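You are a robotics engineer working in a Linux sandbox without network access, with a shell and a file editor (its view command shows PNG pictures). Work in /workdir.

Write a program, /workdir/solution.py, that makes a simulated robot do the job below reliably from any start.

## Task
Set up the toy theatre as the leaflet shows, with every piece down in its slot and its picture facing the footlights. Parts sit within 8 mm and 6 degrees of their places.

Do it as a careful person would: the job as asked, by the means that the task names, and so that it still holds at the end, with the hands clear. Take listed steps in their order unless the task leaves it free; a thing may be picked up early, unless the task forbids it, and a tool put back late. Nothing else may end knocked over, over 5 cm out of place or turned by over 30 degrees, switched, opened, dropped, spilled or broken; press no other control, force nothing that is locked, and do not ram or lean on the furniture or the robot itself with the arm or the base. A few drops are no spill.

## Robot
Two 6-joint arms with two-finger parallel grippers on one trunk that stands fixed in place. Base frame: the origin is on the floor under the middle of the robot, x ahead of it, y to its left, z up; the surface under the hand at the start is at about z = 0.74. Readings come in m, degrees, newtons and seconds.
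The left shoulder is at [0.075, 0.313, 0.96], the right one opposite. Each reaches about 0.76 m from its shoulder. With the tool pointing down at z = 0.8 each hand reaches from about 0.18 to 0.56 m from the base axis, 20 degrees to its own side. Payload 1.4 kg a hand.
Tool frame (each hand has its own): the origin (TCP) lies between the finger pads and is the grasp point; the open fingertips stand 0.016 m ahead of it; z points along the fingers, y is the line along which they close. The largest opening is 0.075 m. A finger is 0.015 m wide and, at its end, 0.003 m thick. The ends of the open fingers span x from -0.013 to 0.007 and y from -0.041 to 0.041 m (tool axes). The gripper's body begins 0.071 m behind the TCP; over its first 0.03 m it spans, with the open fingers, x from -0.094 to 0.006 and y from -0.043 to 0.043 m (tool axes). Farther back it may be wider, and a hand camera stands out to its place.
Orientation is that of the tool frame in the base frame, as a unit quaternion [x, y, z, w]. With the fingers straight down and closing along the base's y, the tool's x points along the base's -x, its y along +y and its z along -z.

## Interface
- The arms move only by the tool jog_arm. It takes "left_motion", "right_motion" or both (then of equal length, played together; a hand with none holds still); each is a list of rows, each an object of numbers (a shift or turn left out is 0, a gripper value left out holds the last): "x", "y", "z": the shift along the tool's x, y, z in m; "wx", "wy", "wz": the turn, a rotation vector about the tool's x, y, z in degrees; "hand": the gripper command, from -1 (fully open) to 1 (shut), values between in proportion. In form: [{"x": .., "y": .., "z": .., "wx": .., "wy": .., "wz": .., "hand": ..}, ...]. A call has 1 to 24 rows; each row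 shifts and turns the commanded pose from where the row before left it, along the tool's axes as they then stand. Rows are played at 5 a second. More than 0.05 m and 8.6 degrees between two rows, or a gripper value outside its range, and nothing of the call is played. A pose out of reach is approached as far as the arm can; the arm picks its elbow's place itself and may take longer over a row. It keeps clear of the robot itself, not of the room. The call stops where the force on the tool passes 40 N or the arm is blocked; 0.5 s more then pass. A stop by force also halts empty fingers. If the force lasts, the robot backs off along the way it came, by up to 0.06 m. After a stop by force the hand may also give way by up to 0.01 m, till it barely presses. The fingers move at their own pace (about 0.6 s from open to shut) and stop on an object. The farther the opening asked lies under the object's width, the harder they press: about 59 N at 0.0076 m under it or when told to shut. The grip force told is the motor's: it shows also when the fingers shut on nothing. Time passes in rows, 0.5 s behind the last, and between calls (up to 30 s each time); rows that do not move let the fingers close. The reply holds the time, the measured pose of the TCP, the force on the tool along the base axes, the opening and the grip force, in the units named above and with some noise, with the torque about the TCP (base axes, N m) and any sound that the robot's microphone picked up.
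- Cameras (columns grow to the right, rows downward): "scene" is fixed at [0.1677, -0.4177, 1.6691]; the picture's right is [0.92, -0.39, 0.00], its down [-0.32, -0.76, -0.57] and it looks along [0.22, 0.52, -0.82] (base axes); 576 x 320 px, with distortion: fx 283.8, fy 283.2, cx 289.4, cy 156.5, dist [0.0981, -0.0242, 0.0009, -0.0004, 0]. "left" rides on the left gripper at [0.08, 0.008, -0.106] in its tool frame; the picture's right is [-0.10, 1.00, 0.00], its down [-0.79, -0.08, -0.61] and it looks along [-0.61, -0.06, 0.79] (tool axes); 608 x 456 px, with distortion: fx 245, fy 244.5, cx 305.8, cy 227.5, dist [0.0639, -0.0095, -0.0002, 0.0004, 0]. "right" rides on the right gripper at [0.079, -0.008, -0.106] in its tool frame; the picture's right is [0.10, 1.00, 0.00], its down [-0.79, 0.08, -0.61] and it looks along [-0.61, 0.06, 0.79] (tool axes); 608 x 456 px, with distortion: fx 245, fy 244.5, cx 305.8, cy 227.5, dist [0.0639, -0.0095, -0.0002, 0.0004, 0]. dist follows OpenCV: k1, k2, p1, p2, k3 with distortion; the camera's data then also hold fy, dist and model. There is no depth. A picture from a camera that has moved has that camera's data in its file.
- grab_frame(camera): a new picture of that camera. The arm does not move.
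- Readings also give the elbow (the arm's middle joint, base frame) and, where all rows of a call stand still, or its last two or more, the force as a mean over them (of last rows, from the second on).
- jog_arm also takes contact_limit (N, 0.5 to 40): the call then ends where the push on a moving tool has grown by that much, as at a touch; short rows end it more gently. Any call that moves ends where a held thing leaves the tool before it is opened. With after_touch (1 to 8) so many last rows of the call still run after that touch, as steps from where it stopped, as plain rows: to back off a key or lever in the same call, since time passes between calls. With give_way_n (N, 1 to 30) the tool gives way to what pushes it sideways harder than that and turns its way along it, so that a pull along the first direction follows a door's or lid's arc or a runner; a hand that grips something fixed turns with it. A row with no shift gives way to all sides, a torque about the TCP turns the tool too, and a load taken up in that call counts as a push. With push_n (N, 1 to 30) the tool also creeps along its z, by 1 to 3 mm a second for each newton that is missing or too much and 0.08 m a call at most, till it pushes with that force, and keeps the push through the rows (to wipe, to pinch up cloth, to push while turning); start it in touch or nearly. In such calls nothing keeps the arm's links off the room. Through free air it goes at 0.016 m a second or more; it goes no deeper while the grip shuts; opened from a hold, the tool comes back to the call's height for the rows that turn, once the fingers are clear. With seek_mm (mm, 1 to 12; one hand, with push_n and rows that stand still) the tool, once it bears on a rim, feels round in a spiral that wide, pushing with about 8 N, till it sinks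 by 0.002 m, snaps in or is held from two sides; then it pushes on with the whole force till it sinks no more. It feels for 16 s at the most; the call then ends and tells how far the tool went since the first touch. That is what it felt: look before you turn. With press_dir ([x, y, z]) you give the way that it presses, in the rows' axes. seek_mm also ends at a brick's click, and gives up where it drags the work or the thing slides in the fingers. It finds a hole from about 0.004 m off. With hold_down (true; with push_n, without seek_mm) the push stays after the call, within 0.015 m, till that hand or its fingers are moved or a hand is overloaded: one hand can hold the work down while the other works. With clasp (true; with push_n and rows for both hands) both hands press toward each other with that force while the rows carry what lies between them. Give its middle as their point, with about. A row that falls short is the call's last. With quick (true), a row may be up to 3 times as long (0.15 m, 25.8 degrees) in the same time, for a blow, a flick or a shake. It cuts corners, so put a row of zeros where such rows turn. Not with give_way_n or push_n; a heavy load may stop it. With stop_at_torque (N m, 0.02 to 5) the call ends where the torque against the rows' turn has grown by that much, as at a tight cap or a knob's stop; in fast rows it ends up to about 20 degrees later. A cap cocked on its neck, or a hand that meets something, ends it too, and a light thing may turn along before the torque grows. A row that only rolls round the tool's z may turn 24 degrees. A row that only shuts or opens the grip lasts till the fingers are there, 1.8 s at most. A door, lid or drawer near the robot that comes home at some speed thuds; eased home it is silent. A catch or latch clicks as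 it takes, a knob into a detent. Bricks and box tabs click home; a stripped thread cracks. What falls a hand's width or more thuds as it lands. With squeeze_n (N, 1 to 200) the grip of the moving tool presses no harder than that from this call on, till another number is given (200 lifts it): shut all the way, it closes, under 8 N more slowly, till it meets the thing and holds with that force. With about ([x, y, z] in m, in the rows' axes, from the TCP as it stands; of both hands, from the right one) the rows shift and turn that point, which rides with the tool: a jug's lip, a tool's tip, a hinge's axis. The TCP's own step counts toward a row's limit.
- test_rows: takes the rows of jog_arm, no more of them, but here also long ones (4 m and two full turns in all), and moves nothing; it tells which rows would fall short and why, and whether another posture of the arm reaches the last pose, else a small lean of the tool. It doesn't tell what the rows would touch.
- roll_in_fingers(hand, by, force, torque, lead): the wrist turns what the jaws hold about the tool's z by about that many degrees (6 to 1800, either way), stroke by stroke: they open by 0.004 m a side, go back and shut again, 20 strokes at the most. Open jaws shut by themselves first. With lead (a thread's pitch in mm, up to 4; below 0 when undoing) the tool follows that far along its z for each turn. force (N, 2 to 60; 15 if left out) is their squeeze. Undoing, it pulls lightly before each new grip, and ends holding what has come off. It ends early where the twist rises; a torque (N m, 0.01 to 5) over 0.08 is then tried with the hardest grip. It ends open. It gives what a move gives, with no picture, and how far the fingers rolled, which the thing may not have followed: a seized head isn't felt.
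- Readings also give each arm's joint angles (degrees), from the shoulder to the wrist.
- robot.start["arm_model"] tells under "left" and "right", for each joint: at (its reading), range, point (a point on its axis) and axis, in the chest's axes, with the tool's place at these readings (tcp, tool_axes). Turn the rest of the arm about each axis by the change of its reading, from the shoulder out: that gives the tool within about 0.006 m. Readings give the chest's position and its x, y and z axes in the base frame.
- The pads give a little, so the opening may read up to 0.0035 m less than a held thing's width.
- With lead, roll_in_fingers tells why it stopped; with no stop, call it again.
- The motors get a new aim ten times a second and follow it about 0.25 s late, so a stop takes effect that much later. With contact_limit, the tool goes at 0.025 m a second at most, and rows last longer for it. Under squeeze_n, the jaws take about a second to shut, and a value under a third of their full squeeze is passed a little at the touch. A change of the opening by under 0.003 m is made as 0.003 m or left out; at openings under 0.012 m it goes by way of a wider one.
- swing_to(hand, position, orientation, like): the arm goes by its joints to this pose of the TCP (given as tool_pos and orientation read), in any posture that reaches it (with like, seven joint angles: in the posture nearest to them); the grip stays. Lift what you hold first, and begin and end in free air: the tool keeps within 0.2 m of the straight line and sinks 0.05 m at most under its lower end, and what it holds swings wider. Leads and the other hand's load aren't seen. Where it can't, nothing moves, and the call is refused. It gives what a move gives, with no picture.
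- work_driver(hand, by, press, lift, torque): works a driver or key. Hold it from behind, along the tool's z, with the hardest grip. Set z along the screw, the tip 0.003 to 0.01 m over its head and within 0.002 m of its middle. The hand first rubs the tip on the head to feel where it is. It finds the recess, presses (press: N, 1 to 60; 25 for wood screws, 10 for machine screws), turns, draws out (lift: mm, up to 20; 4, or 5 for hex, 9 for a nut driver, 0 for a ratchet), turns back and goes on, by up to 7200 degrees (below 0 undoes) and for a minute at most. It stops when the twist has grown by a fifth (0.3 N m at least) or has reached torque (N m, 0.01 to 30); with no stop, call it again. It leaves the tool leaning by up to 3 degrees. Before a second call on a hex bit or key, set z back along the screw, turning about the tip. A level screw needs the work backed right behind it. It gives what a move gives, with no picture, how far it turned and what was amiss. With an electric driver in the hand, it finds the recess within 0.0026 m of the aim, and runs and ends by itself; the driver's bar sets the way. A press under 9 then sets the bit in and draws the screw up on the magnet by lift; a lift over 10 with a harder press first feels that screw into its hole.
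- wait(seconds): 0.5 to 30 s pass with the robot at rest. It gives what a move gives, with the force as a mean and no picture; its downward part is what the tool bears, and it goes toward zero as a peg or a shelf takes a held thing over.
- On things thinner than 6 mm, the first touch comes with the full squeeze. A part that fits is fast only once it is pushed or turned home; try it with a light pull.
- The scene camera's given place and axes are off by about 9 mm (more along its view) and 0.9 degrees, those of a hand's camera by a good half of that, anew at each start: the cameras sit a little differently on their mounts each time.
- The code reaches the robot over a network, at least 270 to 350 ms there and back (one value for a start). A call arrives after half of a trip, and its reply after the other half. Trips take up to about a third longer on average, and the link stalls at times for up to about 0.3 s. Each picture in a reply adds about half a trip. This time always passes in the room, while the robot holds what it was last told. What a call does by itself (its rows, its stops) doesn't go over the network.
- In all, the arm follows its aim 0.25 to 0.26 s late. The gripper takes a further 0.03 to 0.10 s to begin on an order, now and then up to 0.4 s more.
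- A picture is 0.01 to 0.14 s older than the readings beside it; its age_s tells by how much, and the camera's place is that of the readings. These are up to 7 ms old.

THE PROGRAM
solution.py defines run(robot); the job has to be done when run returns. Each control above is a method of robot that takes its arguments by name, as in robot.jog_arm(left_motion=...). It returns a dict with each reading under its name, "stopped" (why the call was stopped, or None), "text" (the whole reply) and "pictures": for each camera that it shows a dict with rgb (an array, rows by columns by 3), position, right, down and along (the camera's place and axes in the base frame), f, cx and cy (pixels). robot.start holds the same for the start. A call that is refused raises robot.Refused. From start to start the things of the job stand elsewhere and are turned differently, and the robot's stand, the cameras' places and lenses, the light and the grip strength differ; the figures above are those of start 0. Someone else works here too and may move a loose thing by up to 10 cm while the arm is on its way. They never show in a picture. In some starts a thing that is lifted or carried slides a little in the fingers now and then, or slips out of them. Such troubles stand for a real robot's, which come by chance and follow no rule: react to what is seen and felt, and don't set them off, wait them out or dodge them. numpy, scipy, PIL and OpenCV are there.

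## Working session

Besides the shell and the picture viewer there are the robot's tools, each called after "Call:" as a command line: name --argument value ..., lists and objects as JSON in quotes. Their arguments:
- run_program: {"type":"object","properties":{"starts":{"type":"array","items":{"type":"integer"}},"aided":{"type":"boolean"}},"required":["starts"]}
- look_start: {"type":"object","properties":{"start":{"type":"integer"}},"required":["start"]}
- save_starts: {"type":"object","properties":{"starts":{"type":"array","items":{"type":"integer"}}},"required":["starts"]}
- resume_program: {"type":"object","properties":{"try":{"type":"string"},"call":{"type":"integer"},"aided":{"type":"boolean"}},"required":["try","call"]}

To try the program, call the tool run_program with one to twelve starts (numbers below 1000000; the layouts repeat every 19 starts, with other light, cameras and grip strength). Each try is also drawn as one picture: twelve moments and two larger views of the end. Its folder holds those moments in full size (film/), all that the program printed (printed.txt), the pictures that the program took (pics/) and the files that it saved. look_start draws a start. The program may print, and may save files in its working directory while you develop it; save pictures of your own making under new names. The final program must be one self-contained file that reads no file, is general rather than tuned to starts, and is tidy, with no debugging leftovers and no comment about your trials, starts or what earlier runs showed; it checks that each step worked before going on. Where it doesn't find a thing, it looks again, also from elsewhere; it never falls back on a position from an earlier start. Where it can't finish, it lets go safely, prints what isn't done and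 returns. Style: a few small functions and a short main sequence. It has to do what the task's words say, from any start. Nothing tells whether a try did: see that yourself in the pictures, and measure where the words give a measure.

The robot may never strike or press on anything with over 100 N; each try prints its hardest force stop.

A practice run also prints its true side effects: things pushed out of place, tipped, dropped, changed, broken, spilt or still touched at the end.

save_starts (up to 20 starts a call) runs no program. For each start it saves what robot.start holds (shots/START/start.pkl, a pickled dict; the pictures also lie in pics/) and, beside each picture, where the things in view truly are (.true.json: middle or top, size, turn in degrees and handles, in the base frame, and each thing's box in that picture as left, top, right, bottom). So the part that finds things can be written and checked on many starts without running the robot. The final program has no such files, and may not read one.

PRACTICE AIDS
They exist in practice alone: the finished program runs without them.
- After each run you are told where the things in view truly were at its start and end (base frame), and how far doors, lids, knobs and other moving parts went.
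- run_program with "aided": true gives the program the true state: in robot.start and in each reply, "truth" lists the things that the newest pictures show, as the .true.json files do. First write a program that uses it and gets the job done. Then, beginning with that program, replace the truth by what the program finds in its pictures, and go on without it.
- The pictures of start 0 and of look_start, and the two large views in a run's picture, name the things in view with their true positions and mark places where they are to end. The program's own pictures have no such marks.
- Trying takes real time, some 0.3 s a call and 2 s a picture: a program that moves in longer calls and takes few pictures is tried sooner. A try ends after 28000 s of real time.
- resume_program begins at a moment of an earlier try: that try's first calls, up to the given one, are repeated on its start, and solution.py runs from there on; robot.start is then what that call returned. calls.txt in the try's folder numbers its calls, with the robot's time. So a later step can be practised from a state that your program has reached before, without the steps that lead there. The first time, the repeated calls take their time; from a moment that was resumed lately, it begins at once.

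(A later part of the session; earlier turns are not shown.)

```bash
cd /workdir && cat src/00_head.py src/10_things.py
```

```text
"""Sets up the toy theatre: finds the boards, then seats every part in the order of the leaflet.

Lengths are in metres and angles in radians; only the drawings of the things are in millimetres.
"""
from contextlib import contextmanager
from functools import cached_property
from itertools import permutations, product
from types import SimpleNamespace

import cv2
import numpy as np
from scipy.spatial.distance import cdist
from scipy.spatial.transform import Rotation

MM = 0.001
DEG = np.pi / 180
UP = np.array([0.0, 0.0, 1.0])
RNG = np.random.default_rng(1)


# ---------------------------------------------------------------- poses

def rigid(shift=(0, 0, 0), turn=(0, 0, 0)):
    pose = np.eye(4)
    pose[:3, :3] = cv2.Rodrigues(np.array(turn, float))[0]
    pose[:3, 3] = shift
    return pose


def inverse(pose):
    return np.linalg.inv(pose)


def carried(pose, points):
    return points @ pose[:3, :3].T + pose[:3, 3]


def twist_between(a, b):
    """Shift and turn from pose a to pose b, in the axes of a."""
    step = inverse(a) @ b
    return np.r_[step[:3, 3], Rotation.from_matrix(step[:3, :3]).as_rotvec()]


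def adjoint(pose):
    """Takes a twist in the axes of the pose to the outer axes."""
    out = np.zeros((6, 6))
    out[:3, :3] = out[3:, 3:] = pose[:3, :3]
    out[:3, 3:] = np.cross(pose[:3, 3], pose[:3, :3].T).T
    return out


def carried_twists(twists, point):
    """How a point moves with each of the twists (columns)."""
    return twists[:3] + np.cross(twists[3:].T, point).T


def norm(vectors):
    return np.sqrt((vectors * vectors).sum(-1))


def unit(vectors):
    return vectors / np.maximum(norm(vectors), 1e-12)[..., None]


def spread(shift_mm, turn_deg):
    """Standard deviations of a twist."""
    return np.r_[np.ones(3) * MM * shift_mm, np.ones(3) * DEG * turn_deg]


# ---------------------------------------------------------------- drawings of the things

COLOURS = dict(
    outside=(0, 0, 0), unknown=(0, 0, 0), table=(198, 130, 62), pine=(200, 160, 100), pine_side=(147, 105, 60), oak=(188, 140, 86),
    oak_side=(104, 60, 28), hole=(64, 40, 20), ply=(190, 148, 90), ply_rim=(199, 158, 97), finger=(45, 42, 40),
    brass=(140, 88, 18), brass_top=(170, 135, 45), bulb=(195, 180, 135), paper=(220, 210, 190),
    blue=(48, 68, 92), teal=(48, 94, 78), green=(73, 98, 42), olive=(102, 79, 37), brown=(130, 80, 38), bark=(73, 49, 23),
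    grey=(134, 120, 96), slate=(74, 65, 49), black=(55, 37, 26), red=(133, 40, 31), gold=(176, 130, 52),
    white=(204, 190, 160), cream=(203, 180, 136), sea=(63, 89, 91), hill=(106, 110, 88), sun=(209, 173, 78),
    cloud=(212, 200, 173), haze=(187, 168, 132), mist=(159, 161, 144), air=(119, 143, 151))
BLENDING = ('haze', 'mist', 'air')
INK = {name: i for i, name in enumerate(COLOURS)}
PALETTE = np.array(list(COLOURS.values()), np.float32)
UNPAINTED = [INK[name] for name in ('table', 'pine', 'pine_side', 'oak', 'ply', 'ply_rim', 'brass', 'brass_top')]
TABLE_Z = 0.74
TAB_DEPTH = 22
SLOT_WIDTH = 5.6


def box(left, right, low, high):
    return [(left, low), (right, low), (right, high), (left, high)]


def mirrored(half):
    return half + [(-x, y) for x, y in half[::-1] if x]


def oval(x, y, half_width, half_height):
    angles = np.arange(24) * np.pi / 12
    return list(zip(x + half_width * np.cos(angles), y + half_height * np.sin(angles)))


def waves(count, half_width, height):
    steps = np.arange(4 * count + 1)
    crest = zip(half_width * (1 - steps / (2 * count)), height - 8.5 * np.abs(np.sin(np.pi * steps / 4)))
    return [(half_width, 0), *crest, (-half_width, 0)]


def bands(*tops_and_inks):
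    """Level stripes of paint, from the bottom up."""
    tops = [0, *tops_and_inks[::2]]
    return [(ink, box(-200, 200, low, high)) for low, high, ink in zip(tops, tops[1:], tops_and_inks[1::2])]


def along_lines(starts, ends, step=0.001):
    """Evenly spaced points on straight lines, and the direction of each."""
    counts = np.maximum(np.round(norm(ends - starts) / step).astype(int), 1)
    line = np.repeat(np.arange(len(starts)), counts)
    part = np.concatenate([(np.arange(n) + 0.5) / n for n in counts])
    return starts[line] + part[:, None] * (ends - starts)[line], unit(ends - starts)[line]


def outside_both(a, b):
    """Distance from a corner, given the distances from its two square sides."""
    return np.hypot(np.maximum(a, 0), np.maximum(b, 0)) + np.minimum(np.maximum(a, b), 0)


class Shape:
    """An outline in x and y, drawn out along z from `back` to `front`, with paint on its front."""
    CELL = 0.25 * MM

    def __init__(self, outline, back, front, ground, rim, paint=()):
        self.outline = np.array(outline, float) * MM
        self.back, self.front, self.ground, self.rim = back * MM, front * MM, INK[ground], INK[rim]
        self.low = np.r_[self.outline.min(0), self.back]
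        self.high = np.r_[self.outline.max(0), self.front]
        self.origin = self.low[:2] - 0.03
        self.picture = np.zeros(((self.high[:2] + 0.03 - self.origin) / self.CELL).astype(int)[::-1], np.uint8)
        self._fill(self.outline, self.ground)
        inside = (self.picture > 0).astype(np.uint8)
        patches = [np.array(patch, float) * MM for _, patch in paint]
        for (ink, _), patch in zip(paint, patches):
            self._fill(patch, INK[ink])
        self.picture *= inside
        self.middle = np.r_[self.origin + self.CELL * np.argwhere(inside).mean(0)[::-1], (self.back + self.front) / 2]
        self.field = self.CELL * (cv2.distanceTransform(1 - inside, cv2.DIST_L2, 5) - cv2.distanceTransform(inside, cv2.DIST_L2, 5))
        self.edge_points, self.edge_ways = self._edges([patch for (ink, _), patch in zip(paint, patches) if ink not in BLENDING])

    def _fill(self, polygon, ink):
        cells = ((polygon - self.origin) / self.CELL - 0.5) * 16
        cv2.fillPoly(self.picture, [np.round(cells).astype(np.int32)], ink, shift=4)

    def _edges(self, patches):
        def at(polygon, z):
            return np.c_[polygon, np.full(len(polygon), z)]

        faces = [self.front] if self.front - self.back > 0.01 else [self.front, self.back]
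        points, ways = along_lines(np.vstack([at(self.outline, z) for z in faces]), np.vstack([at(np.roll(self.outline, 1, 0), z) for z in faces]))
        for patch in patches:
            more, more_ways = along_lines(at(patch, self.front), at(np.roll(patch, 1, 0), self.front))
            keep = self.read(self.field, more) < -0.001
            points, ways = np.vstack([points, more[keep]]), np.vstack([ways, more_ways[keep]])
        _, first = np.unique(np.round(points / (0.2 * MM)), axis=0, return_index=True)
        first.sort()
        return points[first], ways[first]

    def read(self, raster, points):
        cells = ((points[..., :2] - self.origin) / self.CELL).astype(int)
        return raster[np.clip(cells[..., 1], 0, raster.shape[0] - 1), np.clip(cells[..., 0], 0, raster.shape[1] - 1)]

    def distance(self, points):
        """How far points (own axes) are from the shape; below zero inside it."""
        near = np.clip(points[..., :2], self.origin, self.high[:2] + 0.03)
        aside = self.read(self.field, near) + 0.7 * norm(points[..., :2] - near)
        return outside_both(aside, np.maximum(points[..., 2] - self.front, self.back - points[..., 2]))

    def edges(self, eye):
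        return self.edge_points, self.edge_ways

    def balls(self):
        ring = np.c_[self.outline, np.full(len(self.outline), (self.back + self.front) / 2)]
        points = along_lines(ring, np.roll(ring, 1, 0))[0][::9]
        return points, np.full(len(points), (self.front - self.back) / 2)

    def hit(self, eye, rays):
        """Where rays (own axes) first meet the shape: the multiple of each ray, and the ink there."""
        depth, ink = np.full(len(rays), np.inf), np.zeros(len(rays), int)
        rays = np.where(np.abs(rays) < 1e-9, 1e-9, rays)
        a, b = (self.low - eye) / rays, (self.high - eye) / rays
        near = np.flatnonzero(np.maximum(np.minimum(a, b).max(1), 0) <= np.maximum(a, b).min(1))
        rays = rays[near]
        start = self.outline - eye[:2]
        side = np.roll(self.outline, 1, 0) - self.outline
        slant = rays[:, :1] * side[:, 1] - rays[:, 1:2] * side[:, 0] + 1e-15
        reach = (start[:, 0] * side[:, 1] - start[:, 1] * side[:, 0]) / slant
        part = (start[:, 0] * rays[:, 1:2] - start[:, 1] * rays[:, :1]) / slant
        z = eye[2] + reach * rays[:, 2:]
        to_rim = np.where((part >= 0) & (part <= 1) & (z >= self.back) & (z <= self.front) & (reach > 0), reach, np.inf).min(1)
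        from_front = eye[2] > self.front
        to_face = ((self.front if from_front else self.back) - eye[2]) / rays[:, 2]
        face_ink = self.read(self.picture, eye + to_face[:, None] * rays)
        to_face[(face_ink == 0) | (to_face <= 0)] = np.inf
        depth[near] = np.minimum(to_rim, to_face)
        ink[near] = np.where(to_face < to_rim, face_ink if from_front else self.ground, self.rim)
        return depth, ink


class Lamp:
    """A footlight: a bulb on a barrel on a peg, all round the y axis."""
    PEG, PEG_RADIUS, BARREL, RADIUS, BULB, BULB_RADIUS = np.array([14, 3, 12.3, 9, 19, 7]) * MM
    low, high = np.array([-RADIUS, -PEG, -RADIUS]), np.array([RADIUS, BULB + BULB_RADIUS, RADIUS])
    middle = np.array([0, BARREL / 2, 0])

    def distances(self, points):
        out, y = np.hypot(points[..., 0], points[..., 2]), points[..., 1]
        return np.array([outside_both(out - self.PEG_RADIUS, np.maximum(y, -self.PEG - y)),
                         outside_both(out - self.RADIUS, np.maximum(y - self.BARREL, -y)), np.hypot(out, y - self.BULB) - self.BULB_RADIUS])

    def distance(self, points):
        return self.distances(points).min(0)

    def balls(self):
        return np.outer([-11, -5, 6, 19], [0, MM, 0]), np.array([3, 3, 10, 7]) * MM

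    def edges(self, eye):
        x, y, z = np.eye(3)
        side, angles = unit(np.cross(y, eye)), np.arange(25)[:, None] * np.pi / 12
        lines = [self.RADIUS * (np.cos(angles) * x + np.sin(angles) * z) + height * y for height in (0, self.BARREL)]
        lines += [self.BULB_RADIUS * (np.cos(angles) * side + np.sin(angles) * unit(np.cross(side, eye - self.BULB * y))) + self.BULB * y]
        lines += [sign * radius * side + np.outer([0, length], y) for sign in (-1, 1)
                  for radius, length in ((self.RADIUS, self.BARREL), (self.PEG_RADIUS, 2 * MM - self.PEG))]
        return along_lines(np.vstack([line[:-1] for line in lines]), np.vstack([line[1:] for line in lines]))

    def hit(self, eye, rays):
        depth, ink = np.full(len(rays), np.inf), np.zeros(len(rays), int)
        near = np.flatnonzero((norm(np.cross(unit(rays), eye)) < 0.028) & (rays @ eye < 0))
        if len(near):
            ways, way = unit(rays[near]), np.full(len(near), norm(eye) - 0.028)
            for _ in range(24):
                points = eye + way[:, None] * ways
                distances = self.distances(points)
                way += distances.min(0)
            depth[near] = np.where(distances.min(0) < 0.1 * MM, way / norm(rays[near]), np.inf)
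            ink[near] = np.select([distances.argmin(0) == 2, points[:, 1] > self.BARREL - 0.01 * MM], [INK['bulb'], INK['brass_top']], INK['brass'])
        return depth, ink


def cutout(figure, tabs, seat, stock, paint):
    """A piece of scenery. Tabs are (middle, length); seat is its place on the stage, stock its holder and place there."""
    outline = list(figure)
    for middle, length in tabs:
        tab = [(middle - x, y) for x, y in mirrored([(length / 2, 0), (length / 2, 4 - TAB_DEPTH), (length / 2 - 1.5, -TAB_DEPTH)])]
        foot = [i for i in range(len(outline)) if outline[i - 1][1] == outline[i][1] == 0 and outline[i - 1][0] < middle < outline[i][0]]
        outline[foot[0]:foot[0]] = tab
    return SimpleNamespace(shape=Shape(outline, -2.5, 2.5, 'ply', 'ply_rim', paint), tabs=tabs, seat=seat, stock=stock)


ARCH = mirrored([(0, 133), (46, 139), (70, 127.5), (99, 118), (99, 0), (135, 0), (135, 170), (0, 194)])
CUTOUTS = {
    'teal wave': cutout(waves(5, 66, 29), [(0, 90)], (0, -8), ('right holder', 60, -30), bands(29, 'white') + [('teal', waves(5, 66, 26.2))]),
    'blue wave': cutout(waves(4, 58, 50), [(0, 70)], (0, 60), ('left holder', 0, -30), bands(50, 'white') + [('blue', waves(4, 58, 46.8))]),
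    'ship': cutout([(30.5, 0), (45, 31), (33.5, 31), (20.5, 71), (7, 87), (7, 98), (-10.5, 98), (-10.5, 87), (-27, 71), (-35, 31), (-45, 31), (-35, 0)],
                   [(0, 36)], (5, 26), ('right holder', -70.6, -30),
                   bands(8, 'blue', 19.4, 'black', 25.2, 'gold', 31, 'black', 86.7, 'cream', 98, 'red')
                   + [('black', oval(x, 22.3, 1.7, 1.7)) for x in range(-28, 29, 8)]),
    'castle': cutout(mirrored([(27.5, 0), (26, 25), (19.5, 30), (19.5, 109), (23.5, 113), (23.5, 130), (12.5, 130), (12.5, 124), (5.5, 124), (5.5, 130)]),
                     [(0, 30)], (88, 60), ('left holder', -60, 30),
                     bands(29.7, 'green', 130, 'grey') + [('black', box(-4, 4, y, y + 15)) for y in (50, 90)]),
    'lighthouse': cutout(mirrored([(27, 0), (24, 22), (16, 29.5), (12, 104), (13.7, 104), (13.7, 108), (9, 108), (9, 122), (0, 136)]),
                         [(0, 30)], (-88, 60), ('right holder', 60, 30),
                         bands(29.5, 'slate', 46, 'white', 62, 'red', 78, 'white', 94, 'red', 104, 'white', 108, 'black', 122, 'gold', 136, 'black')),
    'tree': cutout(mirrored([(26, 0), (24, 16), (7.5, 17.5), (6.5, 36), (24, 46), (28, 78), (25, 105), (17, 130), (0, 146)]),
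                   [(0, 30)], (100, -36), ('left holder', 60, 30),
                   bands(16, 'olive', 146, 'green') + [('bark', mirrored([(8, 16), (7, 36), (0, 85)]))]),
    'cliff': cutout([(27, 0), (22, 28), (12.5, 55), (14, 80), (6.5, 105), (10, 128), (-1, 139), (-27, 142), (-27, 0)],
                    [(0, 30)], (-100, -36), ('right holder', -60, 30), bands(124.3, 'brown', 142, 'green')),
    'sky': cutout(mirrored([(115, 0), (115, 160)]), [(-60, 40), (60, 40)], (0, 96), ('left holder', 0, 90),
                  bands(51.5, 'sea', 90, 'haze', 125, 'mist', 160, 'air')
                  + [('hill', [(-112, 51.5), (-14, 51.5), (-70, 70)]), ('sun', oval(35.5, 85, 14.3, 14.3))]
                  + [('cloud', oval(x, y, 35, 8)) for x, y in ((-59.5, 126.5), (-9.5, 106.5), (55.5, 136.5))]),
    'arch': cutout(ARCH, [(-116.3, 24), (116.3, 24)], (0, -72), ('right holder', 0, 90),
                   bands(194, 'gold') + [('red', mirrored([(0, 134.3), (46, 140.5), (70, 129), (100.5, 119.3), (100.5, 0), (136, 0), (136, 165.3), (0, 189)])),
                                         ('gold', box(-140, 140, 149.5, 156.5)), ('gold', oval(0, 172, 16, 11.3)), ('blue', oval(0, 172, 11, 7))]
                   + [patch for x in (-117, 117) for patch in (('cream', box(x - 12.5, x + 12.5, 17, 132)),
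                                                               ('gold', box(x - 16.5, x + 16, 7, 17)), ('gold', box(x - 16.5, x + 16, 132, 141.5)))]),
}
LAMP, LAMPS, LAMP_SEATS, LAMP_STOCK = Lamp(), ('first footlight', 'second footlight'), [(-60, -100), (60, -100)], (0, -85)
HOLDERS = ('left holder', 'right holder')


def slots(cutouts_and_places):
    return [('hole', box(x + middle - (length + 1) / 2, x + middle + (length + 1) / 2, y - SLOT_WIDTH / 2, y + SLOT_WIDTH / 2))
            for piece, (x, y) in cutouts_and_places for middle, length in piece.tabs]


def sockets(places):
    return [('hole', box(x - 3.9, x + 3.9, y - 3.9, y + 3.9)) for x, y in places]


def holder(name):
    stock = [(piece, piece.stock[1:]) for piece in CUTOUTS.values() if piece.stock[0] == name]
    return Shape(box(-137.5, 137.5, -110, 110), -32, 0, 'pine', 'pine_side', slots(stock) + sockets([LAMP_STOCK]))


BOARDS = {
    'stage': Shape(box(-140, 140, -117.5, 117.5), -48, 0, 'oak', 'oak_side',
                   slots((piece, piece.seat) for piece in CUTOUTS.values()) + sockets(LAMP_SEATS)),
    **{name: holder(name) for name in HOLDERS},
    'leaflet': Shape(box(-210, 210, 0, 300), -40, 0, 'paper', 'unknown',
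                     [('brown', box(93, 176, 13, 84)), ('brown', [(-188, 214), (-93, 194), (-72, 240), (-165, 252)])]),
}
SHAPES = {**BOARDS, **{name: piece.shape for name, piece in CUTOUTS.items()}, **dict.fromkeys(LAMPS, LAMP)}
STAND = Shape(box(-200, 145, -400, 400), -120, 0, 'unknown', 'unknown'), rigid((0, 0, 0.86))
POLE = Shape(box(-130, 20, -60, 60), 0, 800, 'unknown', 'unknown'), rigid((0, 0, 0.86))


def board_pose(name, x, y, turn):
    place = rigid((x, y, TABLE_Z), (0, 0, turn))
    return place @ (rigid(turn=(61.5 * DEG, 0, 0)) if name == 'leaflet' else rigid((0, 0, -BOARDS[name].back)))


def standing(x, y):
    """Pose, on a board, of a part that stands at (x, y) mm with its picture to the board's front."""
    return rigid((x * MM, y * MM, 0), (np.pi / 2, 0, 0))
```

```bash
cd /workdir && cat src/20_arm.py src/30_scene.py
```

```text
# ---------------------------------------------------------------- the arms
# Joint angles are counted so that both arms are alike: swing, shoulder, elbow, pitch, yaw and roll.

SIDES = {'left': 1, 'right': -1}
UPPER_ARM, FOREARM, FOREARM_KINK, WRIST = 0.264, 0.2522, 13.76 * DEG, 0.074
WRIST_TO_TCP = np.array([0.0444, 0, 0.1662])
JOINT_LOW = np.array([-110, -60, 28, -88, -84, -118]) * DEG
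JOINT_HIGH = np.array([110, 118, 165, 88, 84, 118]) * DEG
OPEN = 0.075
LINK_BALLS = 12


def camera_mount(side):
    sign = SIDES[side]
    return rigid((0.0795, 0.0078 * sign, -0.1057), (0, 0, (90 + 5.59 * sign) * DEG)) @ rigid(turn=(-37.76 * DEG, 0, 0))


def finger_outlines(gap):
    """The two fingers as their own camera sees them, from the inner root round the tip to the outer root."""
    one = np.array([(-46, 2, -30.4), (-18.4, 0.4, 1.4), (-5.3, 0.3, 15.6), (4.5, 0.5, 16), (6.1, 2.7, 16.1), (5.9, 7.9, -11.5), (6.7, 23.1, -50.4)])
    one = one * MM + [0, gap / 2, 0]
    return one, (one * [1, -1, 1])[::-1]


def shoulder(side):
    return np.array([0.06, 0.3 * SIDES[side], 0.96])


def arm_geometry(side, q):
    """Tool pose, and a point on and the direction of each joint's axis. Takes many postures at once."""
    def leaning(angle):
        return ahead * np.sin(angle)[..., None] + UP * np.cos(angle)[..., None]

    swing, lift, bend, pitch, yaw, roll = np.moveaxis(q, -1, 0)
    ahead = np.stack([np.cos(swing), np.sin(swing), 0 * swing], -1)
    across = np.cross(UP, ahead)
    root = shoulder(side) + 0 * ahead
    top = root + 0.02 * ahead
    elbow = top + UPPER_ARM * leaning(lift)
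    wrist = elbow + FOREARM * leaning(lift + bend - FOREARM_KINK)
    link = leaning(lift + bend + pitch)
    centre = wrist + WRIST * link
    normal = np.cross(link, across)
    z = link * np.cos(yaw)[..., None] + across * np.sin(yaw)[..., None]
    x = -normal * np.cos(roll)[..., None] + np.cross(normal, z) * np.sin(roll)[..., None]
    pose = np.zeros(swing.shape + (4, 4))
    pose[..., :3, :] = np.stack([x, np.cross(z, x), z, centre + WRIST_TO_TCP[0] * x + WRIST_TO_TCP[2] * z], -1)
    pose[..., 3, 3] = 1
    return pose, np.stack([root, top, elbow, wrist, centre, centre], -2), np.stack([UP + 0 * x, across, across, across, normal, z], -2)


def tool_pose(side, q):
    return arm_geometry(side, q)[0]


def joint_angles(side, pose):
    """The posture that brings the tool to a pose. Takes many poses at once."""
    x, y, z, tcp = np.moveaxis(pose[..., :3, :], -1, 0)
    centre = tcp - WRIST_TO_TCP[0] * x - WRIST_TO_TCP[2] * z - shoulder(side)
    swing = np.arctan2(centre[..., 1], centre[..., 0])
    ahead = np.stack([np.cos(swing), np.sin(swing), 0 * swing], -1)
    across = np.cross(UP, ahead)
    slope = np.arctan2((z * ahead).sum(-1), z[..., 2]) % (2 * np.pi)
    normal = np.cross(ahead * np.sin(slope)[..., None] + UP * np.cos(slope)[..., None], across)
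    out = norm(centre[..., :2]) - 0.02 - WRIST * np.sin(slope)
    high = centre[..., 2] - WRIST * np.cos(slope)
    fold = np.arccos(np.clip((out ** 2 + high ** 2 - UPPER_ARM ** 2 - FOREARM ** 2) / (2 * UPPER_ARM * FOREARM), -1, 1))
    lift = np.arctan2(out, high) - np.arctan2(FOREARM * np.sin(fold), UPPER_ARM + FOREARM * np.cos(fold))
    bend = fold + FOREARM_KINK
    yaw = np.arcsin(np.clip((z * across).sum(-1), -1, 1))
    roll = np.arctan2((y * normal).sum(-1), -(x * normal).sum(-1))
    return np.stack([swing, lift, bend, slope - lift - bend, yaw, roll], -1)


def joint_room(q):
    """How far a posture is from the nearest joint limit, or from having the wrist over the shoulder."""
    lift, bend, pitch = q[..., 1], q[..., 2], q[..., 3]
    out = 0.02 + UPPER_ARM * np.sin(lift) + FOREARM * np.sin(lift + bend - FOREARM_KINK) + WRIST * np.sin(lift + bend + pitch)
    return np.minimum(np.minimum(q - JOINT_LOW, JOINT_HIGH - q).min(-1), (out - 0.07) / 0.3)


def hand_balls(gap):
    """Balls (x, y, z, radius in the tool's axes) that fill the fingers, the gripper and its camera."""
    finger = [(13, 1.5, 3, (3.5, -0.5, -4.5)), (5, 2, 4, (3, -4, -10.5)), (-6, 3, 5, (2, -8, -19)), (-18, 5, 7, (0, -14, -27)),
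              (-33, 8, 9.5, (-2, -20, -38)), (-52, 12, 13, (-6, -26, -46, -66))]
    balls = [(x, sign * (gap / 2 / MM + y), z, r) for z, y, r, xs in finger for x in xs for sign in (-1, 1)]
    balls += [(x, y, -82, 18) for x in (-9, -32, -56, -79) for y in (-34, 0, 34)]
    balls += [(-44, 0, z, 33) for z in (-110, -140, -170)]
    balls += [(x, 0, -122, 10) for x in (0, 20, 40, 60)] + [(92, 0, -120, 22)]
    return np.array(balls) * MM


def arm_balls(side, q, gap):
    """Centres (base axes) and radii of balls that fill the hand and the arm; the hand's come first."""
    pose, joints, axes = arm_geometry(side, q)
    hand = hand_balls(gap)
    top, elbow, wrist, centre = (joints[..., i, :] for i in (1, 2, 3, 4))
    links = [(centre + 0.055 * axes[..., 4, :], 0.035), (centre + 0.08 * axes[..., 4, :], 0.035), (wrist, 0.042), (elbow, 0.05)]
    links += [(wrist + (elbow - wrist) * t, 0.038) for t in (0.2, 0.4, 0.6, 0.8)]
    links += [(elbow + (top - elbow) * t, 0.045) for t in (0.25, 0.5, 0.75, 1)]
    in_hand = hand[:, :3] @ np.swapaxes(pose[..., :3, :3], -1, -2) + pose[..., None, :3, 3]
    return np.concatenate([in_hand, np.stack([p for p, _ in links], -2)], -2), np.r_[hand[:, 3], [r for _, r in links]]


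def read_posture(side, reading):
    sign, angles = SIDES[side], np.array(reading[side + '_joint angles'])
    pose = tool_pose(side, np.array([-sign * angles[0], angles[1], angles[3], angles[4], sign * (angles[5] - 90), -sign * angles[6]]) * DEG)
    pose[:3, 3] = reading[side + '_tool_pos']
    return joint_angles(side, pose)


def camera_pose(picture):
    return rigid(picture['position'], Rotation.from_matrix(np.c_[picture['right'], picture['down'], picture['along']]).as_rotvec())


# ---------------------------------------------------------------- what is known, and how well
# One Kalman filter holds the errors of the arms, of the cameras' mounts and of every thing's pose.

class Frame:
    """A pose relative to a parent frame. Its six errors are part of the scene's state."""

    def __init__(self, scene, parent, local, deviation, shape=None, name=None):
        self.scene, self.parent, self.local, self.shape, self.name = scene, parent, local, shape, name
        self.part = scene.add(self, deviation)

    def pose(self):
        error = self.scene.error[self.part]
        own = self.local @ rigid(error[:3], error[3:])
        return own if self.parent is None else self.parent.pose() @ own

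    def twists(self):
        """How the frame moves (twist in base axes) with each of the scene's errors."""
        out = np.zeros((6, len(self.scene.error))) if self.parent is None else self.parent.twists()
        out[:, self.part] = adjoint(self.pose())
        return out

    def absorb(self, error):
        self.local = self.local @ rigid(error[:3], error[3:])

    def doubt(self, deviation, axes=None):
        """Adds doubt along and about the frame's own axes, or those of another pose."""
        root = (np.eye(6) if axes is None else adjoint(inverse(self.pose()) @ axes)) * deviation
        self.scene.covariance[self.part, self.part] += root @ root.T

    def may_have_slid(self, shift_mm, turn_deg):
        """Adds doubt about where the frame is on the table, and how it is turned."""
        self.doubt(spread([shift_mm, shift_mm, 0], [0, 0, turn_deg]), rigid(self.pose()[:3, 3]))

    def put(self, parent, local, deviation):
        """Forgets the old pose and takes a new one."""
        self.parent, self.local = parent, local
        self.scene.covariance[self.part] = self.scene.covariance[:, self.part] = 0
        self.doubt(deviation)

    def hang_on(self, parent):
        """Keeps the pose, and what is known about it, under a new parent."""
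        pose, twists = self.pose(), self.twists()
        change = np.eye(len(self.scene.error))
        change[self.part] = adjoint(inverse(pose)) @ (twists - (parent.twists() if parent else 0))
        self.scene.covariance = change @ self.scene.covariance @ change.T
        self.parent, self.local = parent, inverse(parent.pose()) @ pose if parent else pose


class Linkage:
    """The true pose of a tool. The arm's foot and joints stand off their readings by fixed amounts and by some play."""
    OFFSET = np.array([0.6, 0.7, 0.7, 2.5, 1.5, 2.5]) * DEG
    PLAY = np.array([0.15, 0.15, 0.15, 0.25, 0.2, 0.2]) * DEG

    def __init__(self, scene, side, q):
        self.scene, self.side, self.q = scene, side, q
        self.foot = Frame(scene, None, np.eye(4), spread(np.array([14, 10, 4]), 0.2))
        self.part = scene.add(self, np.r_[self.OFFSET, self.PLAY])
        self.errors = np.zeros(12)
        scene.know(carried_twists(self.twists(), self.pose()[:3, 3]), np.zeros(3), 4 * MM)

    def offsets(self):
        errors = self.errors + self.scene.error[self.part]
        return errors[:6] + errors[6:]

    def pose(self):
        return self.foot.pose() @ tool_pose(self.side, self.q + self.offsets())

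    def twists(self):
        _, points, axes = arm_geometry(self.side, self.q + self.offsets())
        out = self.foot.twists()
        out[:, self.part] = np.tile(np.c_[np.cross(points, axes), axes].T, 2)
        return out

    def absorb(self, error):
        self.errors = self.errors + error

    def went_to(self, q):
        """The farther a joint goes, the less of its former play remains."""
        way = np.abs(q - self.q)
        kept = np.exp(-(way + 0.3 * way.max()) / (8 * DEG))
        fade = np.ones(len(self.scene.error))
        play = slice(self.part.start + 6, self.part.stop)
        fade[play] = kept
        self.scene.covariance *= np.outer(fade, fade)
        self.scene.covariance[play, play] += np.diag(self.PLAY ** 2 * (1 - kept ** 2))
        self.errors[6:] *= kept
        self.q = q


class Scene:
    """All frames, and their joint uncertainty. `error` is a correction that is being tried and isn't absorbed yet."""

    def __init__(self):
        self.frames, self.things = [], {}
        self.error, self.covariance = np.zeros(0), np.zeros((0, 0))

    def add(self, frame, deviation):
        first = len(self.error)
        self.frames.append(frame)
        self.error = np.r_[self.error, 0 * deviation]
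        self.covariance = np.pad(self.covariance, (0, len(deviation)))
        self.covariance[first:, first:] = np.diag(deviation ** 2)
        return slice(first, len(self.error))

    def place(self, name, shape, parent, local, deviation):
        if name in self.things:
            self.things[name].put(parent, local, deviation)
        else:
            self.things[name] = Frame(self, parent, local, deviation, shape, name)
        return self.things[name]

    def state(self):
        return [(frame, frame.parent, frame.local) for frame in self.things.values()], len(self.frames), self.covariance.copy()

    def restore(self, state):
        """Takes back what was placed since the state was noted."""
        places, count, self.covariance = *state[:2], state[2].copy()
        self.things.clear()
        for frame, parent, local in places:
            self.things[frame.name], frame.parent, frame.local = frame, parent, local
        self.frames, self.error = self.frames[:count], np.zeros(len(self.covariance))

    def with_riders(self, thing):
        return [thing] + [other for other in self.things.values() if other.parent is thing]

    def solve(self, slopes, misses, weights):
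        """The correction that fits these measurements, taken at the present one, and the covariance that goes with it."""
        weighted = slopes.T * weights
        covariance = np.linalg.solve(np.eye(len(self.error)) + self.covariance @ (weighted @ slopes), self.covariance)
        return covariance @ (weighted @ (misses + slopes @ self.error)), (covariance + covariance.T) / 2

    def accept(self, error, covariance):
        for frame in self.frames:
            frame.absorb(error[frame.part])
        self.error, self.covariance = 0 * error, covariance

    def know(self, slopes, misses, deviation):
        self.accept(*self.solve(slopes, misses, np.ones(len(misses)) / deviation ** 2))

    def cast(self, eye, rays):
        """What rays (base axes) meet first: the multiple of each ray, and the ink there."""
        depth = (TABLE_Z - eye[2]) / np.minimum(rays[:, 2], -1e-6)
        ink = np.where((np.abs(eye[:2] + depth[:, None] * rays[:, :2] - [0.48, 0.03]) < [0.34, 0.68]).all(1), INK['table'], INK['unknown'])
        for shape, pose in [(thing.shape, thing.pose()) for thing in self.things.values()] + [STAND]:
            back = inverse(pose)
            its_depth, its_ink = shape.hit(carried(back, eye), rays @ back[:3, :3].T)
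            ink = np.where(its_depth < depth, its_ink, ink)
            depth = np.minimum(its_depth, depth)
        return depth, ink
```

```bash
cd /workdir && cat src/40_vision.py src/50_motion.py
```

```text
# ---------------------------------------------------------------- matching drawings to pictures

TONES = np.array([[0.2, 0.2, 0.2], [1, -1, 0], [0.4, 0.4, -0.8]], np.float32)
PROFILE = np.arange(-3.5, 4)
SHARP_STEP = np.array([-0.5, -0.2, 0.45, 0.7, 0.45, -0.2, -0.5])
DIRECTIONS = 12
RING = np.exp(np.arange(12) * np.pi / 6 * 1j).view(float).reshape(-1, 2)


def tones(rgb):
    """Lightness, redness and yellowness, whose steps don't depend on exposure or colour cast."""
    return np.log(np.maximum(rgb, 0) + 25) @ TONES.T


def blurred(profiles, pixels):
    kernel = np.exp(-0.5 * ((PROFILE[:, None] - PROFILE) / pixels) ** 2)
    return kernel / kernel.sum(1, keepdims=True) @ profiles


def pick(image, spots):
    """Interpolated values at an array of (column, row) spots."""
    spots = spots.astype(np.float32).reshape(len(spots), -1, 2)
    return cv2.remap(image, spots[..., 0], spots[..., 1], cv2.INTER_LINEAR, borderMode=cv2.BORDER_REPLICATE)


class View:
    """An undistorted picture, with the frame of the camera that took it."""

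    def __init__(self, picture, frame):
        self.frame, self.maps, self.shares = frame, {}, {}
        self.focal, self.centre = np.array([picture['f'], picture['fy']]), np.array([picture['cx'], picture['cy']])
        lens = np.array([[picture['f'], 0, picture['cx']], [0, picture['fy'], picture['cy']], [0, 0, 1]])
        self.size = np.array(picture['rgb'].shape[1::-1])
        across, down = cv2.initUndistortRectifyMap(lens, np.array(picture['dist'], float), None, lens, tuple(self.size), cv2.CV_32FC1)
        self.rgb = cv2.remap(np.float32(picture['rgb']), across, down, cv2.INTER_CUBIC)
        self.tones = tones(self.rgb)
        self.clear = np.uint8((across > 4) & (across < self.size[0] - 5) & (down > 4) & (down < self.size[1] - 5))
        self.clear[[0, -1]] = self.clear[:, [0, -1]] = 0

    def project(self, points):
        """Spots of points given in the camera's axes."""
        return points[..., :2] / np.maximum(points[..., 2:], 0.01) * self.focal + self.centre

    def rays(self, spots):
        flat = (spots.reshape(-1, 2) - self.centre) / self.focal
        return np.c_[flat, np.ones(len(flat))] @ self.frame.pose()[:3, :3].T

    def cells(self, spots):
        cells = np.clip(spots + 0.5, 0, self.size - 1).astype(np.int32)
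        return cells[..., 1] * self.size[0] + cells[..., 0]

    def shows(self, spots):
        return self.clear.ravel()[self.cells(spots)] > 0

    def cover(self, centres, radii):
        """Leaves out the parts of the picture that lie behind these balls."""
        for point, radius in zip(carried(inverse(self.frame.pose()), centres), radii):
            if point[2] > 0 and norm(point) > radius:
                aside = unit(np.cross(point, [0, 1, 0]))
                ring = RING @ [aside, unit(np.cross(point, aside))] * (radius / np.sqrt(1 - (radius / norm(point)) ** 2) + 2 * MM)
                cv2.fillPoly(self.clear, [cv2.convexHull(np.int32(self.project(point + ring)))], 0)

    def cover_fingers(self, gap):
        """Leaves out the camera's own fingers and gripper."""
        back = inverse(self.frame.local)
        roots = np.array([(-0.09, gap / 2, -0.072), (0.007, gap / 2 + 0.026, -0.06), (0.007, gap / 2 + 0.026, -0.072)])
        body = np.array([(x, y, z) for x in (-0.09, 0.007) for y in (-0.066, 0.066) for z in (-0.06, -0.1)])
        one, other = finger_outlines(gap)
        for part in (np.vstack([one, roots]), np.vstack([other, roots * [1, -1, 1]]), body):
            hull = cv2.convexHull(np.int32(self.project(carried(back, part))))
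            cv2.fillPoly(self.clear, [hull], 0)
            cv2.polylines(self.clear, [hull], True, 0, 9)

    def accept(self, fit):
        """Learns from a fit, and notes how well each thing in it matched. The first thing stands for them all."""
        self.frame.scene.accept(fit.error, fit.covariance)
        for i, thing in enumerate(fit.edges.things):
            weights = fit.edges.weights * (fit.edges.owner == i)
            if weights.sum() > 8:
                self.shares[thing] = np.average(fit.good, weights=weights)
        self.shares[fit.edges.things[0]] = fit.share

    def judge(self, fit, least):
        """Accepts a fit in which a least share of the edges match; of any other it only notes that share."""
        self.shares[fit.edges.things[0]] = fit.share
        if fit.share > least:
            self.accept(fit)

    def steps_near(self, reach):
        """For each direction and tone, and for steps in any tone, the strongest step of that kind within some pixels."""
        if reach not in self.maps:
            soft = cv2.GaussianBlur(self.tones, (0, 0), 0.8)
            across, down = (cv2.Sobel(soft, cv2.CV_32F, *order, scale=1 / 8) * self.clear[..., None] for order in ((1, 0), (0, 1)))
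            size = across ** 2 + down ** 2 + 1e-9
            disc = cv2.getStructuringElement(cv2.MORPH_ELLIPSE, (2 * reach + 1,) * 2)
            maps = []
            for angle in np.arange(DIRECTIONS) * 2 * np.pi / DIRECTIONS:
                step = across * np.float32(np.cos(angle)) + down * np.float32(np.sin(angle))
                step *= step ** 2 / size > 0.8
                kinds = np.uint8(np.clip(np.dstack([step, cv2.transform(np.abs(step), np.ones((1, 3)))]) * 1000, 0, 255))
                maps.append(np.moveaxis(cv2.dilate(kinds, disc), -1, 0).reshape(4, -1))
            self.maps[reach] = np.array(maps).ravel()
        return self.maps[reach]


class Edges:
    """Points on the edges of some things that a view should show, with the steps in tone expected across them.

    Between bare wood and metal the light decides the step. Such edges are `plain`: any sharp step will do for them.
    """

    def __init__(self, view, things, spacing=3.0):
        self.view, self.things, self.scene = view, things, view.frame.scene
        lines = [thing.shape.edges((inverse(thing.pose()) @ view.frame.pose())[:3, 3]) for thing in things]
        self.owner = np.concatenate([np.full(len(points), i) for i, (points, _) in enumerate(lines)])
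        self.own_points, ways = (np.vstack(x) for x in zip(*lines))
        points = self.points()
        self.spots = view.project(points)
        course = view.project(self.points(ways * 0.001)) - self.spots
        self.normals = unit(course[:, ::-1] * [1, -1])
        self.steps, self.plain, self.weights = np.zeros((len(points), 7, 3)), np.zeros(len(points), bool), np.zeros(len(points))
        seen = (points[:, 2] > 0.03) & view.shows(self.spots)
        self.keep(seen & (np.diff(np.floor(np.cumsum(norm(course) * seen) / spacing), prepend=0) > 0))
        if len(self.owner):
            self.expect()

    def __len__(self):
        return len(self.owner)

    def keep(self, chosen):
        for name in ('owner', 'own_points', 'spots', 'normals', 'steps', 'plain', 'weights'):
            setattr(self, name, getattr(self, name)[chosen])

    def points(self, shift=0):
        """The points in the camera's axes, as things stand now."""
        back = inverse(self.view.frame.pose())
        poses = np.array([back @ thing.pose() for thing in self.things])[self.owner]
        return np.einsum('nij,nj->ni', poses[:, :3, :3], self.own_points + shift) + poses[:, :3, 3]

    def inks(self):
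        """The inks across each edge, and whether the edge itself is in plain sight."""
        rays = self.view.rays(self.spots[:, None] + PROFILE[:, None] * self.normals[:, None])
        depth, ink = (x.reshape(len(self), -1) for x in self.scene.cast(self.view.frame.pose()[:3, 3], rays))
        own = self.points()[:, 2]
        return ink, (depth[:, 3:5].max(1) > own * 0.985) & (depth[:, 3:5].min(1) > own * 0.95)

    def expect(self):
        ink, in_sight = self.inks()
        grey = PALETTE[ink] @ np.array([[0.3], [0.59], [0.11]])
        colours = blurred(grey, 0.85) + blurred(PALETTE[ink] - grey, 1.4)
        self.steps = np.diff(tones(colours), axis=1) * np.exp(-np.arange(-3, 4) ** 2 / 10)[:, None]
        shaded = np.array([thing.shape is LAMP and thing.parent is not None for thing in self.things])[self.owner]
        self.plain = np.isin(ink, UNPAINTED).all(1) | (ink == INK['unknown']).any(1) | shaded
        self.weights = np.where(self.plain, 0.5, np.clip(norm(self.steps[:, 3]) / 0.12, 0, 1) ** 2)
        self.keep(in_sight & (ink[:, 3] != ink[:, 4]) & (self.weights > 0.06))

    def drift(self):
        """How each point moves in the camera's axes, and its spot in the picture, with the scene's errors."""
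        camera, points = self.view.frame.pose(), self.points()
        against = self.view.frame.twists()
        twists = np.array([adjoint(inverse(camera)) @ (thing.twists() - against) for thing in self.things])[self.owner]
        moves = twists[:, :3] + np.cross(twists[:, 3:], points[:, :, None], axis=1)
        slopes = moves[:, :2] - (points[:, :2] / points[:, 2:])[..., None] * moves[:, 2:]
        return moves, slopes * (self.view.focal / points[:, 2:])[..., None]

    def match(self, reach):
        """For each point: how far along its normal the expected step lies in the picture, and whether it was found."""
        spots = self.view.project(self.points())
        offsets = np.arange(-reach - 4.5, reach + 5)
        line = spots[:, None] + offsets[:, None] * self.normals[:, None]
        aside = self.normals[:, None, ::-1] * [1, -1]
        steps = np.diff(sum(pick(self.view.tones, line + k * aside) for k in (-1, 0, 1)) / 3, axis=1)
        windows = np.lib.stride_tricks.sliding_window_view(steps, 7, axis=1)
        size = (self.steps ** 2).sum((1, 2))[:, None] + 1e-12
        gain = np.einsum('nsct,ntc->ns', windows, self.steps) / size
        likeness = gain / np.sqrt((windows ** 2 @ np.exp(-np.arange(-3, 4) ** 2 / 5)).sum(2) / size + 0.08)
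        sharp = norm(windows[self.plain] @ SHARP_STEP)
        gain[self.plain], likeness[self.plain] = sharp, sharp / (sharp + 0.012)
        before, at, after = gain[:, :-2], gain[:, 1:-1], gain[:, 2:]
        shifts = np.arange(-reach, reach + 1)
        merit = np.where((at >= before) & (at >= after) & (at < 4), likeness[:, 1:-1], 0)
        best = np.arange(len(self)), np.argmax(merit - 0.25 * np.abs(shifts) / reach, 1)
        fine = 0.5 * (after - before)[best] / np.maximum((2 * at - before - after)[best], 1e-6)
        return shifts[best[1]] + np.clip(fine, -1, 1), merit[best] > 0.68


class FingerEdges(Edges):
    """The outline of a camera's own open fingers."""

    def inks(self):
        return np.tile(np.where(PROFILE > 0, INK['pine'], INK['finger']), (len(self), 1)), np.ones(len(self), bool)


def hunt(edges, tries=1500, count=1):
    """Corrections, among those that the uncertainty allows, under which the edges fall near steps of their kind."""
    scene, view = edges.scene, edges.view
    few = RNG.permutation(len(edges))[:160]
    points, steps = edges.points()[few], np.c_[edges.steps[few, 3] * ~edges.plain[few, None], 0.09 * edges.plain[few]]
    moves, slopes = (x[few] for x in edges.drift())
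    sizes, ways = np.linalg.eigh(scene.covariance)
    root = ways * np.sqrt(np.maximum(sizes, 0))
    _, pixels, modes = np.linalg.svd(slopes.reshape(-1, len(root)) @ root / np.sqrt(len(few)), full_matrices=False)
    modes, pixels = root @ modes[pixels > 0.7].T, pixels[pixels > 0.7]
    if not len(pixels) or pixels[0] < 1.2:
        return [0 * scene.error]
    moves = np.float32(moves @ modes).reshape(-1, len(pixels)).T
    heading = np.arctan2(edges.normals[few, 1], edges.normals[few, 0])[:, None] + np.pi * (steps < 0)
    layers = (np.round(heading * DIRECTIONS / (2 * np.pi)).astype(np.int32) % DIRECTIONS * 4 + np.arange(4)) * view.clear.size
    enough = np.float32(np.minimum(450 * np.abs(steps), 150) + 1)
    weights = np.float32(steps ** 2 / (steps ** 2).sum(1, keepdims=True) / enough)
    guesses = RNG.standard_normal((tries, len(pixels)))
    for reach in [r for r in (7, 7, 4, 4, 2, 2) if r < 1.7 * pixels[0] or r == 2]:
        cells = view.cells(view.project(np.float32(points) + (np.float32(guesses) @ moves).reshape(len(guesses), -1, 3)))
        found = (np.minimum(view.steps_near(reach)[cells[..., None] + layers], enough) * weights).sum(2)
        scores = ((found - 0.35) * view.clear.ravel()[cells]) @ edges.weights[few] / edges.weights[few].sum() - 0.003 * (guesses ** 2).sum(1)
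        ranked = guesses[np.argsort(-scores)]
        best = ranked[:40]
        guesses = np.vstack([best, np.repeat(best, 20, 0) + RNG.standard_normal((800, len(pixels))) * np.minimum(0.6, 0.6 * reach / pixels)])
    chosen = []
    for guess in ranked[:200]:
        if len(chosen) < count and all(norm((guess - other) * pixels) > 8 for other in chosen):
            chosen.append(guess)
    return [modes @ guess for guess in chosen]


def refine(view, things, start, kind=Edges):
    """Fits things to a view from a trial correction on. Tells how many of their edge points then match; absorbs nothing."""
    scene = view.frame.scene
    scene.error, fit = start, None
    for reaches in ((5, 3), (3, 2, 2)):
        edges = kind(view, things)
        if len(edges) < 12:
            fit = None
            break
        for reach in reaches:
            shifts, found = edges.match(reach)
            slopes = np.einsum('na,nas->ns', edges.normals, edges.drift()[1])
            noise = 1 + edges.plain + (0.7 * MM * view.focal[0] / edges.points()[:, 2]) ** 2
            error = scene.error
            for _ in range(3):
                left = shifts - slopes @ (error - scene.error)
                error, covariance = scene.solve(slopes, shifts, found / noise / (1 + (left / (0.45 * reach)) ** 2) ** 2)
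            scene.error = error
        fit = SimpleNamespace(error=error, covariance=covariance, edges=edges, good=found & (np.abs(left) < 0.7 + 0.3 * np.sqrt(noise)))
        fit.share, fit.merit = np.average(fit.good, weights=edges.weights), (fit.good - 0.35) @ edges.weights
    scene.error = 0 * start
    return fit


def best_fit(view, things, tries=1500, count=1, kind=Edges):
    edges = kind(view, things)
    if len(edges) < 12:
        return None
    fits = [refine(view, things, start, kind) for start in hunt(edges, tries, count)]
    return max((fit for fit in fits if fit), key=lambda fit: fit.merit, default=None)


# ---------------------------------------------------------------- moving an arm

AJAR = 0.017
BACK_OFF = rigid((0, 0, -0.035))


class Trouble(Exception):
    """A step didn't go as planned."""


class Servo:
    """Each joint rests short of its command by a bias and a friction band; both are learnt from move to move."""

    def __init__(self):
        self.values = np.c_[np.zeros(6), [0.3, 0.8, 0.4, 0.3, 0.4, 0.5]] * DEG
        self.covariance = np.tile(np.diag([0.4, 0.07]) ** 2, (6, 1, 1)) * DEG ** 2

    def lead(self, ways):
        return self.values[:, 0] + self.values[:, 1] * ways

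    def doubt(self, deviation):
        self.covariance[:, 0, 0] += deviation ** 2

    def learn(self, ways, short, scatter):
        slopes = np.c_[np.ones(6), ways]
        gain = np.einsum('jab,jb->ja', self.covariance, slopes)
        total = (gain * slopes).sum(1) + (scatter + 0.5 * (1 - np.abs(ways)) * self.values[:, 1]) ** 2
        self.values = self.values + gain * ((short - self.lead(ways)) / total)[:, None]
        self.covariance = self.covariance - gain[:, :, None] * gain[:, None] / total[:, None, None]


class Arm:
    def __init__(self, robot, scene, side):
        self.robot, self.scene, self.side = robot, scene, side
        self.link = Linkage(scene, side, read_posture(side, robot.start))
        self.camera = Frame(scene, self.link, camera_mount(side), spread(np.array([3, 3, 8]), 0.3))
        self.servo, self.aim = Servo(), self.link.q
        self.reading, self.load, self.calibrated = robot.start, None, False

    @property
    def q(self):
        return self.link.q

    @property
    def gap(self):
        return self.reading[self.side + '_finger_gap']

    def grip(self):
        """The tool's pose in the axes of its load, and the load's width."""
        return inverse(self.load.local), self.gap + MM

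    def pose(self, q=None):
        """True tool poses at read postures."""
        return self.link.foot.pose() @ tool_pose(self.side, (self.q if q is None else q) + self.link.offsets())

    def reach(self, poses):
        """Read postures for true tool poses."""
        return joint_angles(self.side, inverse(self.link.foot.pose()) @ poses) - self.link.offsets()

    def room(self, q):
        return np.minimum(joint_room(q), joint_room(q + self.link.offsets()))

    def balls(self, q=None, gap=None):
        centres, radii = arm_balls(self.side, (self.q if q is None else q) + self.link.offsets(), self.gap if gap is None else gap)
        return carried(self.link.foot.pose(), centres), radii

    def jog(self, rows, may_stop=False, **options):
        try:
            self.reading = self.robot.jog_arm(**{self.side + '_motion': rows}, **options)
        except self.robot.Refused as refusal:
            raise Trouble(f'a move was refused: {refusal}')
        self.link.went_to(read_posture(self.side, self.reading))
        if self.reading['stopped'] or 'out of reach' in self.reading['text']:
            self.lose_aim()
            if not may_stop:
                raise Trouble(f'the {self.side} arm was stopped: {self.reading["stopped"] or "out of reach"}')

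    def lose_aim(self):
        self.aim = self.q
        self.servo.doubt(0.5 * DEG)

    def follow(self, postures, free=True, **options):
        """Goes through the postures, one a row. Joints are led by what their friction holds back."""
        postures = np.vstack([self.q, postures])
        ways, aims = np.zeros(6), [self.aim]
        for before, after in zip(postures, postures[1:]):
            ways = np.clip(ways + (after - before) / (0.1 * DEG), -1, 1)
            aims.append(np.clip(after + self.servo.lead(ways), JOINT_LOW + 0.3 * DEG, JOINT_HIGH - 0.3 * DEG))
        rows = [row for a, b in zip(aims, aims[1:]) for row in self.rows(a, b)]
        for first in range(0, len(rows), 24):
            self.jog(rows[first:first + 24], **options)
        self.aim = aims[-1]
        self.servo.doubt(0.05 * DEG)
        if free:
            self.servo.learn(ways, self.aim - self.q, 0.25 * DEG + 0.25 * min(norm(postures[-1] - postures[-2]), DEG))

    def rows(self, a, b):
        step = twist_between(tool_pose(self.side, a), tool_pose(self.side, b))
        if norm(step[:3]) > 0.049 or norm(step[3:]) > 8.4 * DEG:
            return self.rows(a, (a + b) / 2) + self.rows((a + b) / 2, b)
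        return [dict(zip(('x', 'y', 'z', 'wx', 'wy', 'wz'), map(float, [*step[:3], *step[3:] / DEG])))]

    def line(self, goals, step=0.008, **options):
        """Takes the tool in straight lines through true poses."""
        poses = [self.pose()]
        for goal in np.reshape(goals, (-1, 4, 4)):
            start, way = poses[-1], twist_between(poses[-1], goal)
            count = int(max(norm(way[:3]), 0.15 * norm(way[3:])) / step) + 1
            poses += [start @ rigid(way[:3] * t, way[3:] * t) for t in np.arange(1, count + 1) / count]
        postures = self.reach(np.array(poses[1:]))
        if joint_room(postures).min() < min(-1 * DEG, joint_room(self.q)):
            raise Trouble(f'a short move is beyond the {self.side} arm')
        self.follow(postures, **options)

    def set_gap(self, gap):
        self.jog([{'hand': float(1 - 2 * min(gap / OPEN, 1))}])

    def release(self):
        """Opens the fingers, and draws them back if the arm has room for that."""
        self.load = None
        self.set_gap(self.gap + MM + AJAR)
        self.servo.doubt(0.15 * DEG)
        if self.room(self.reach(self.pose() @ BACK_OFF)) > 0:
            self.line(self.pose() @ BACK_OFF, 0.006)
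```

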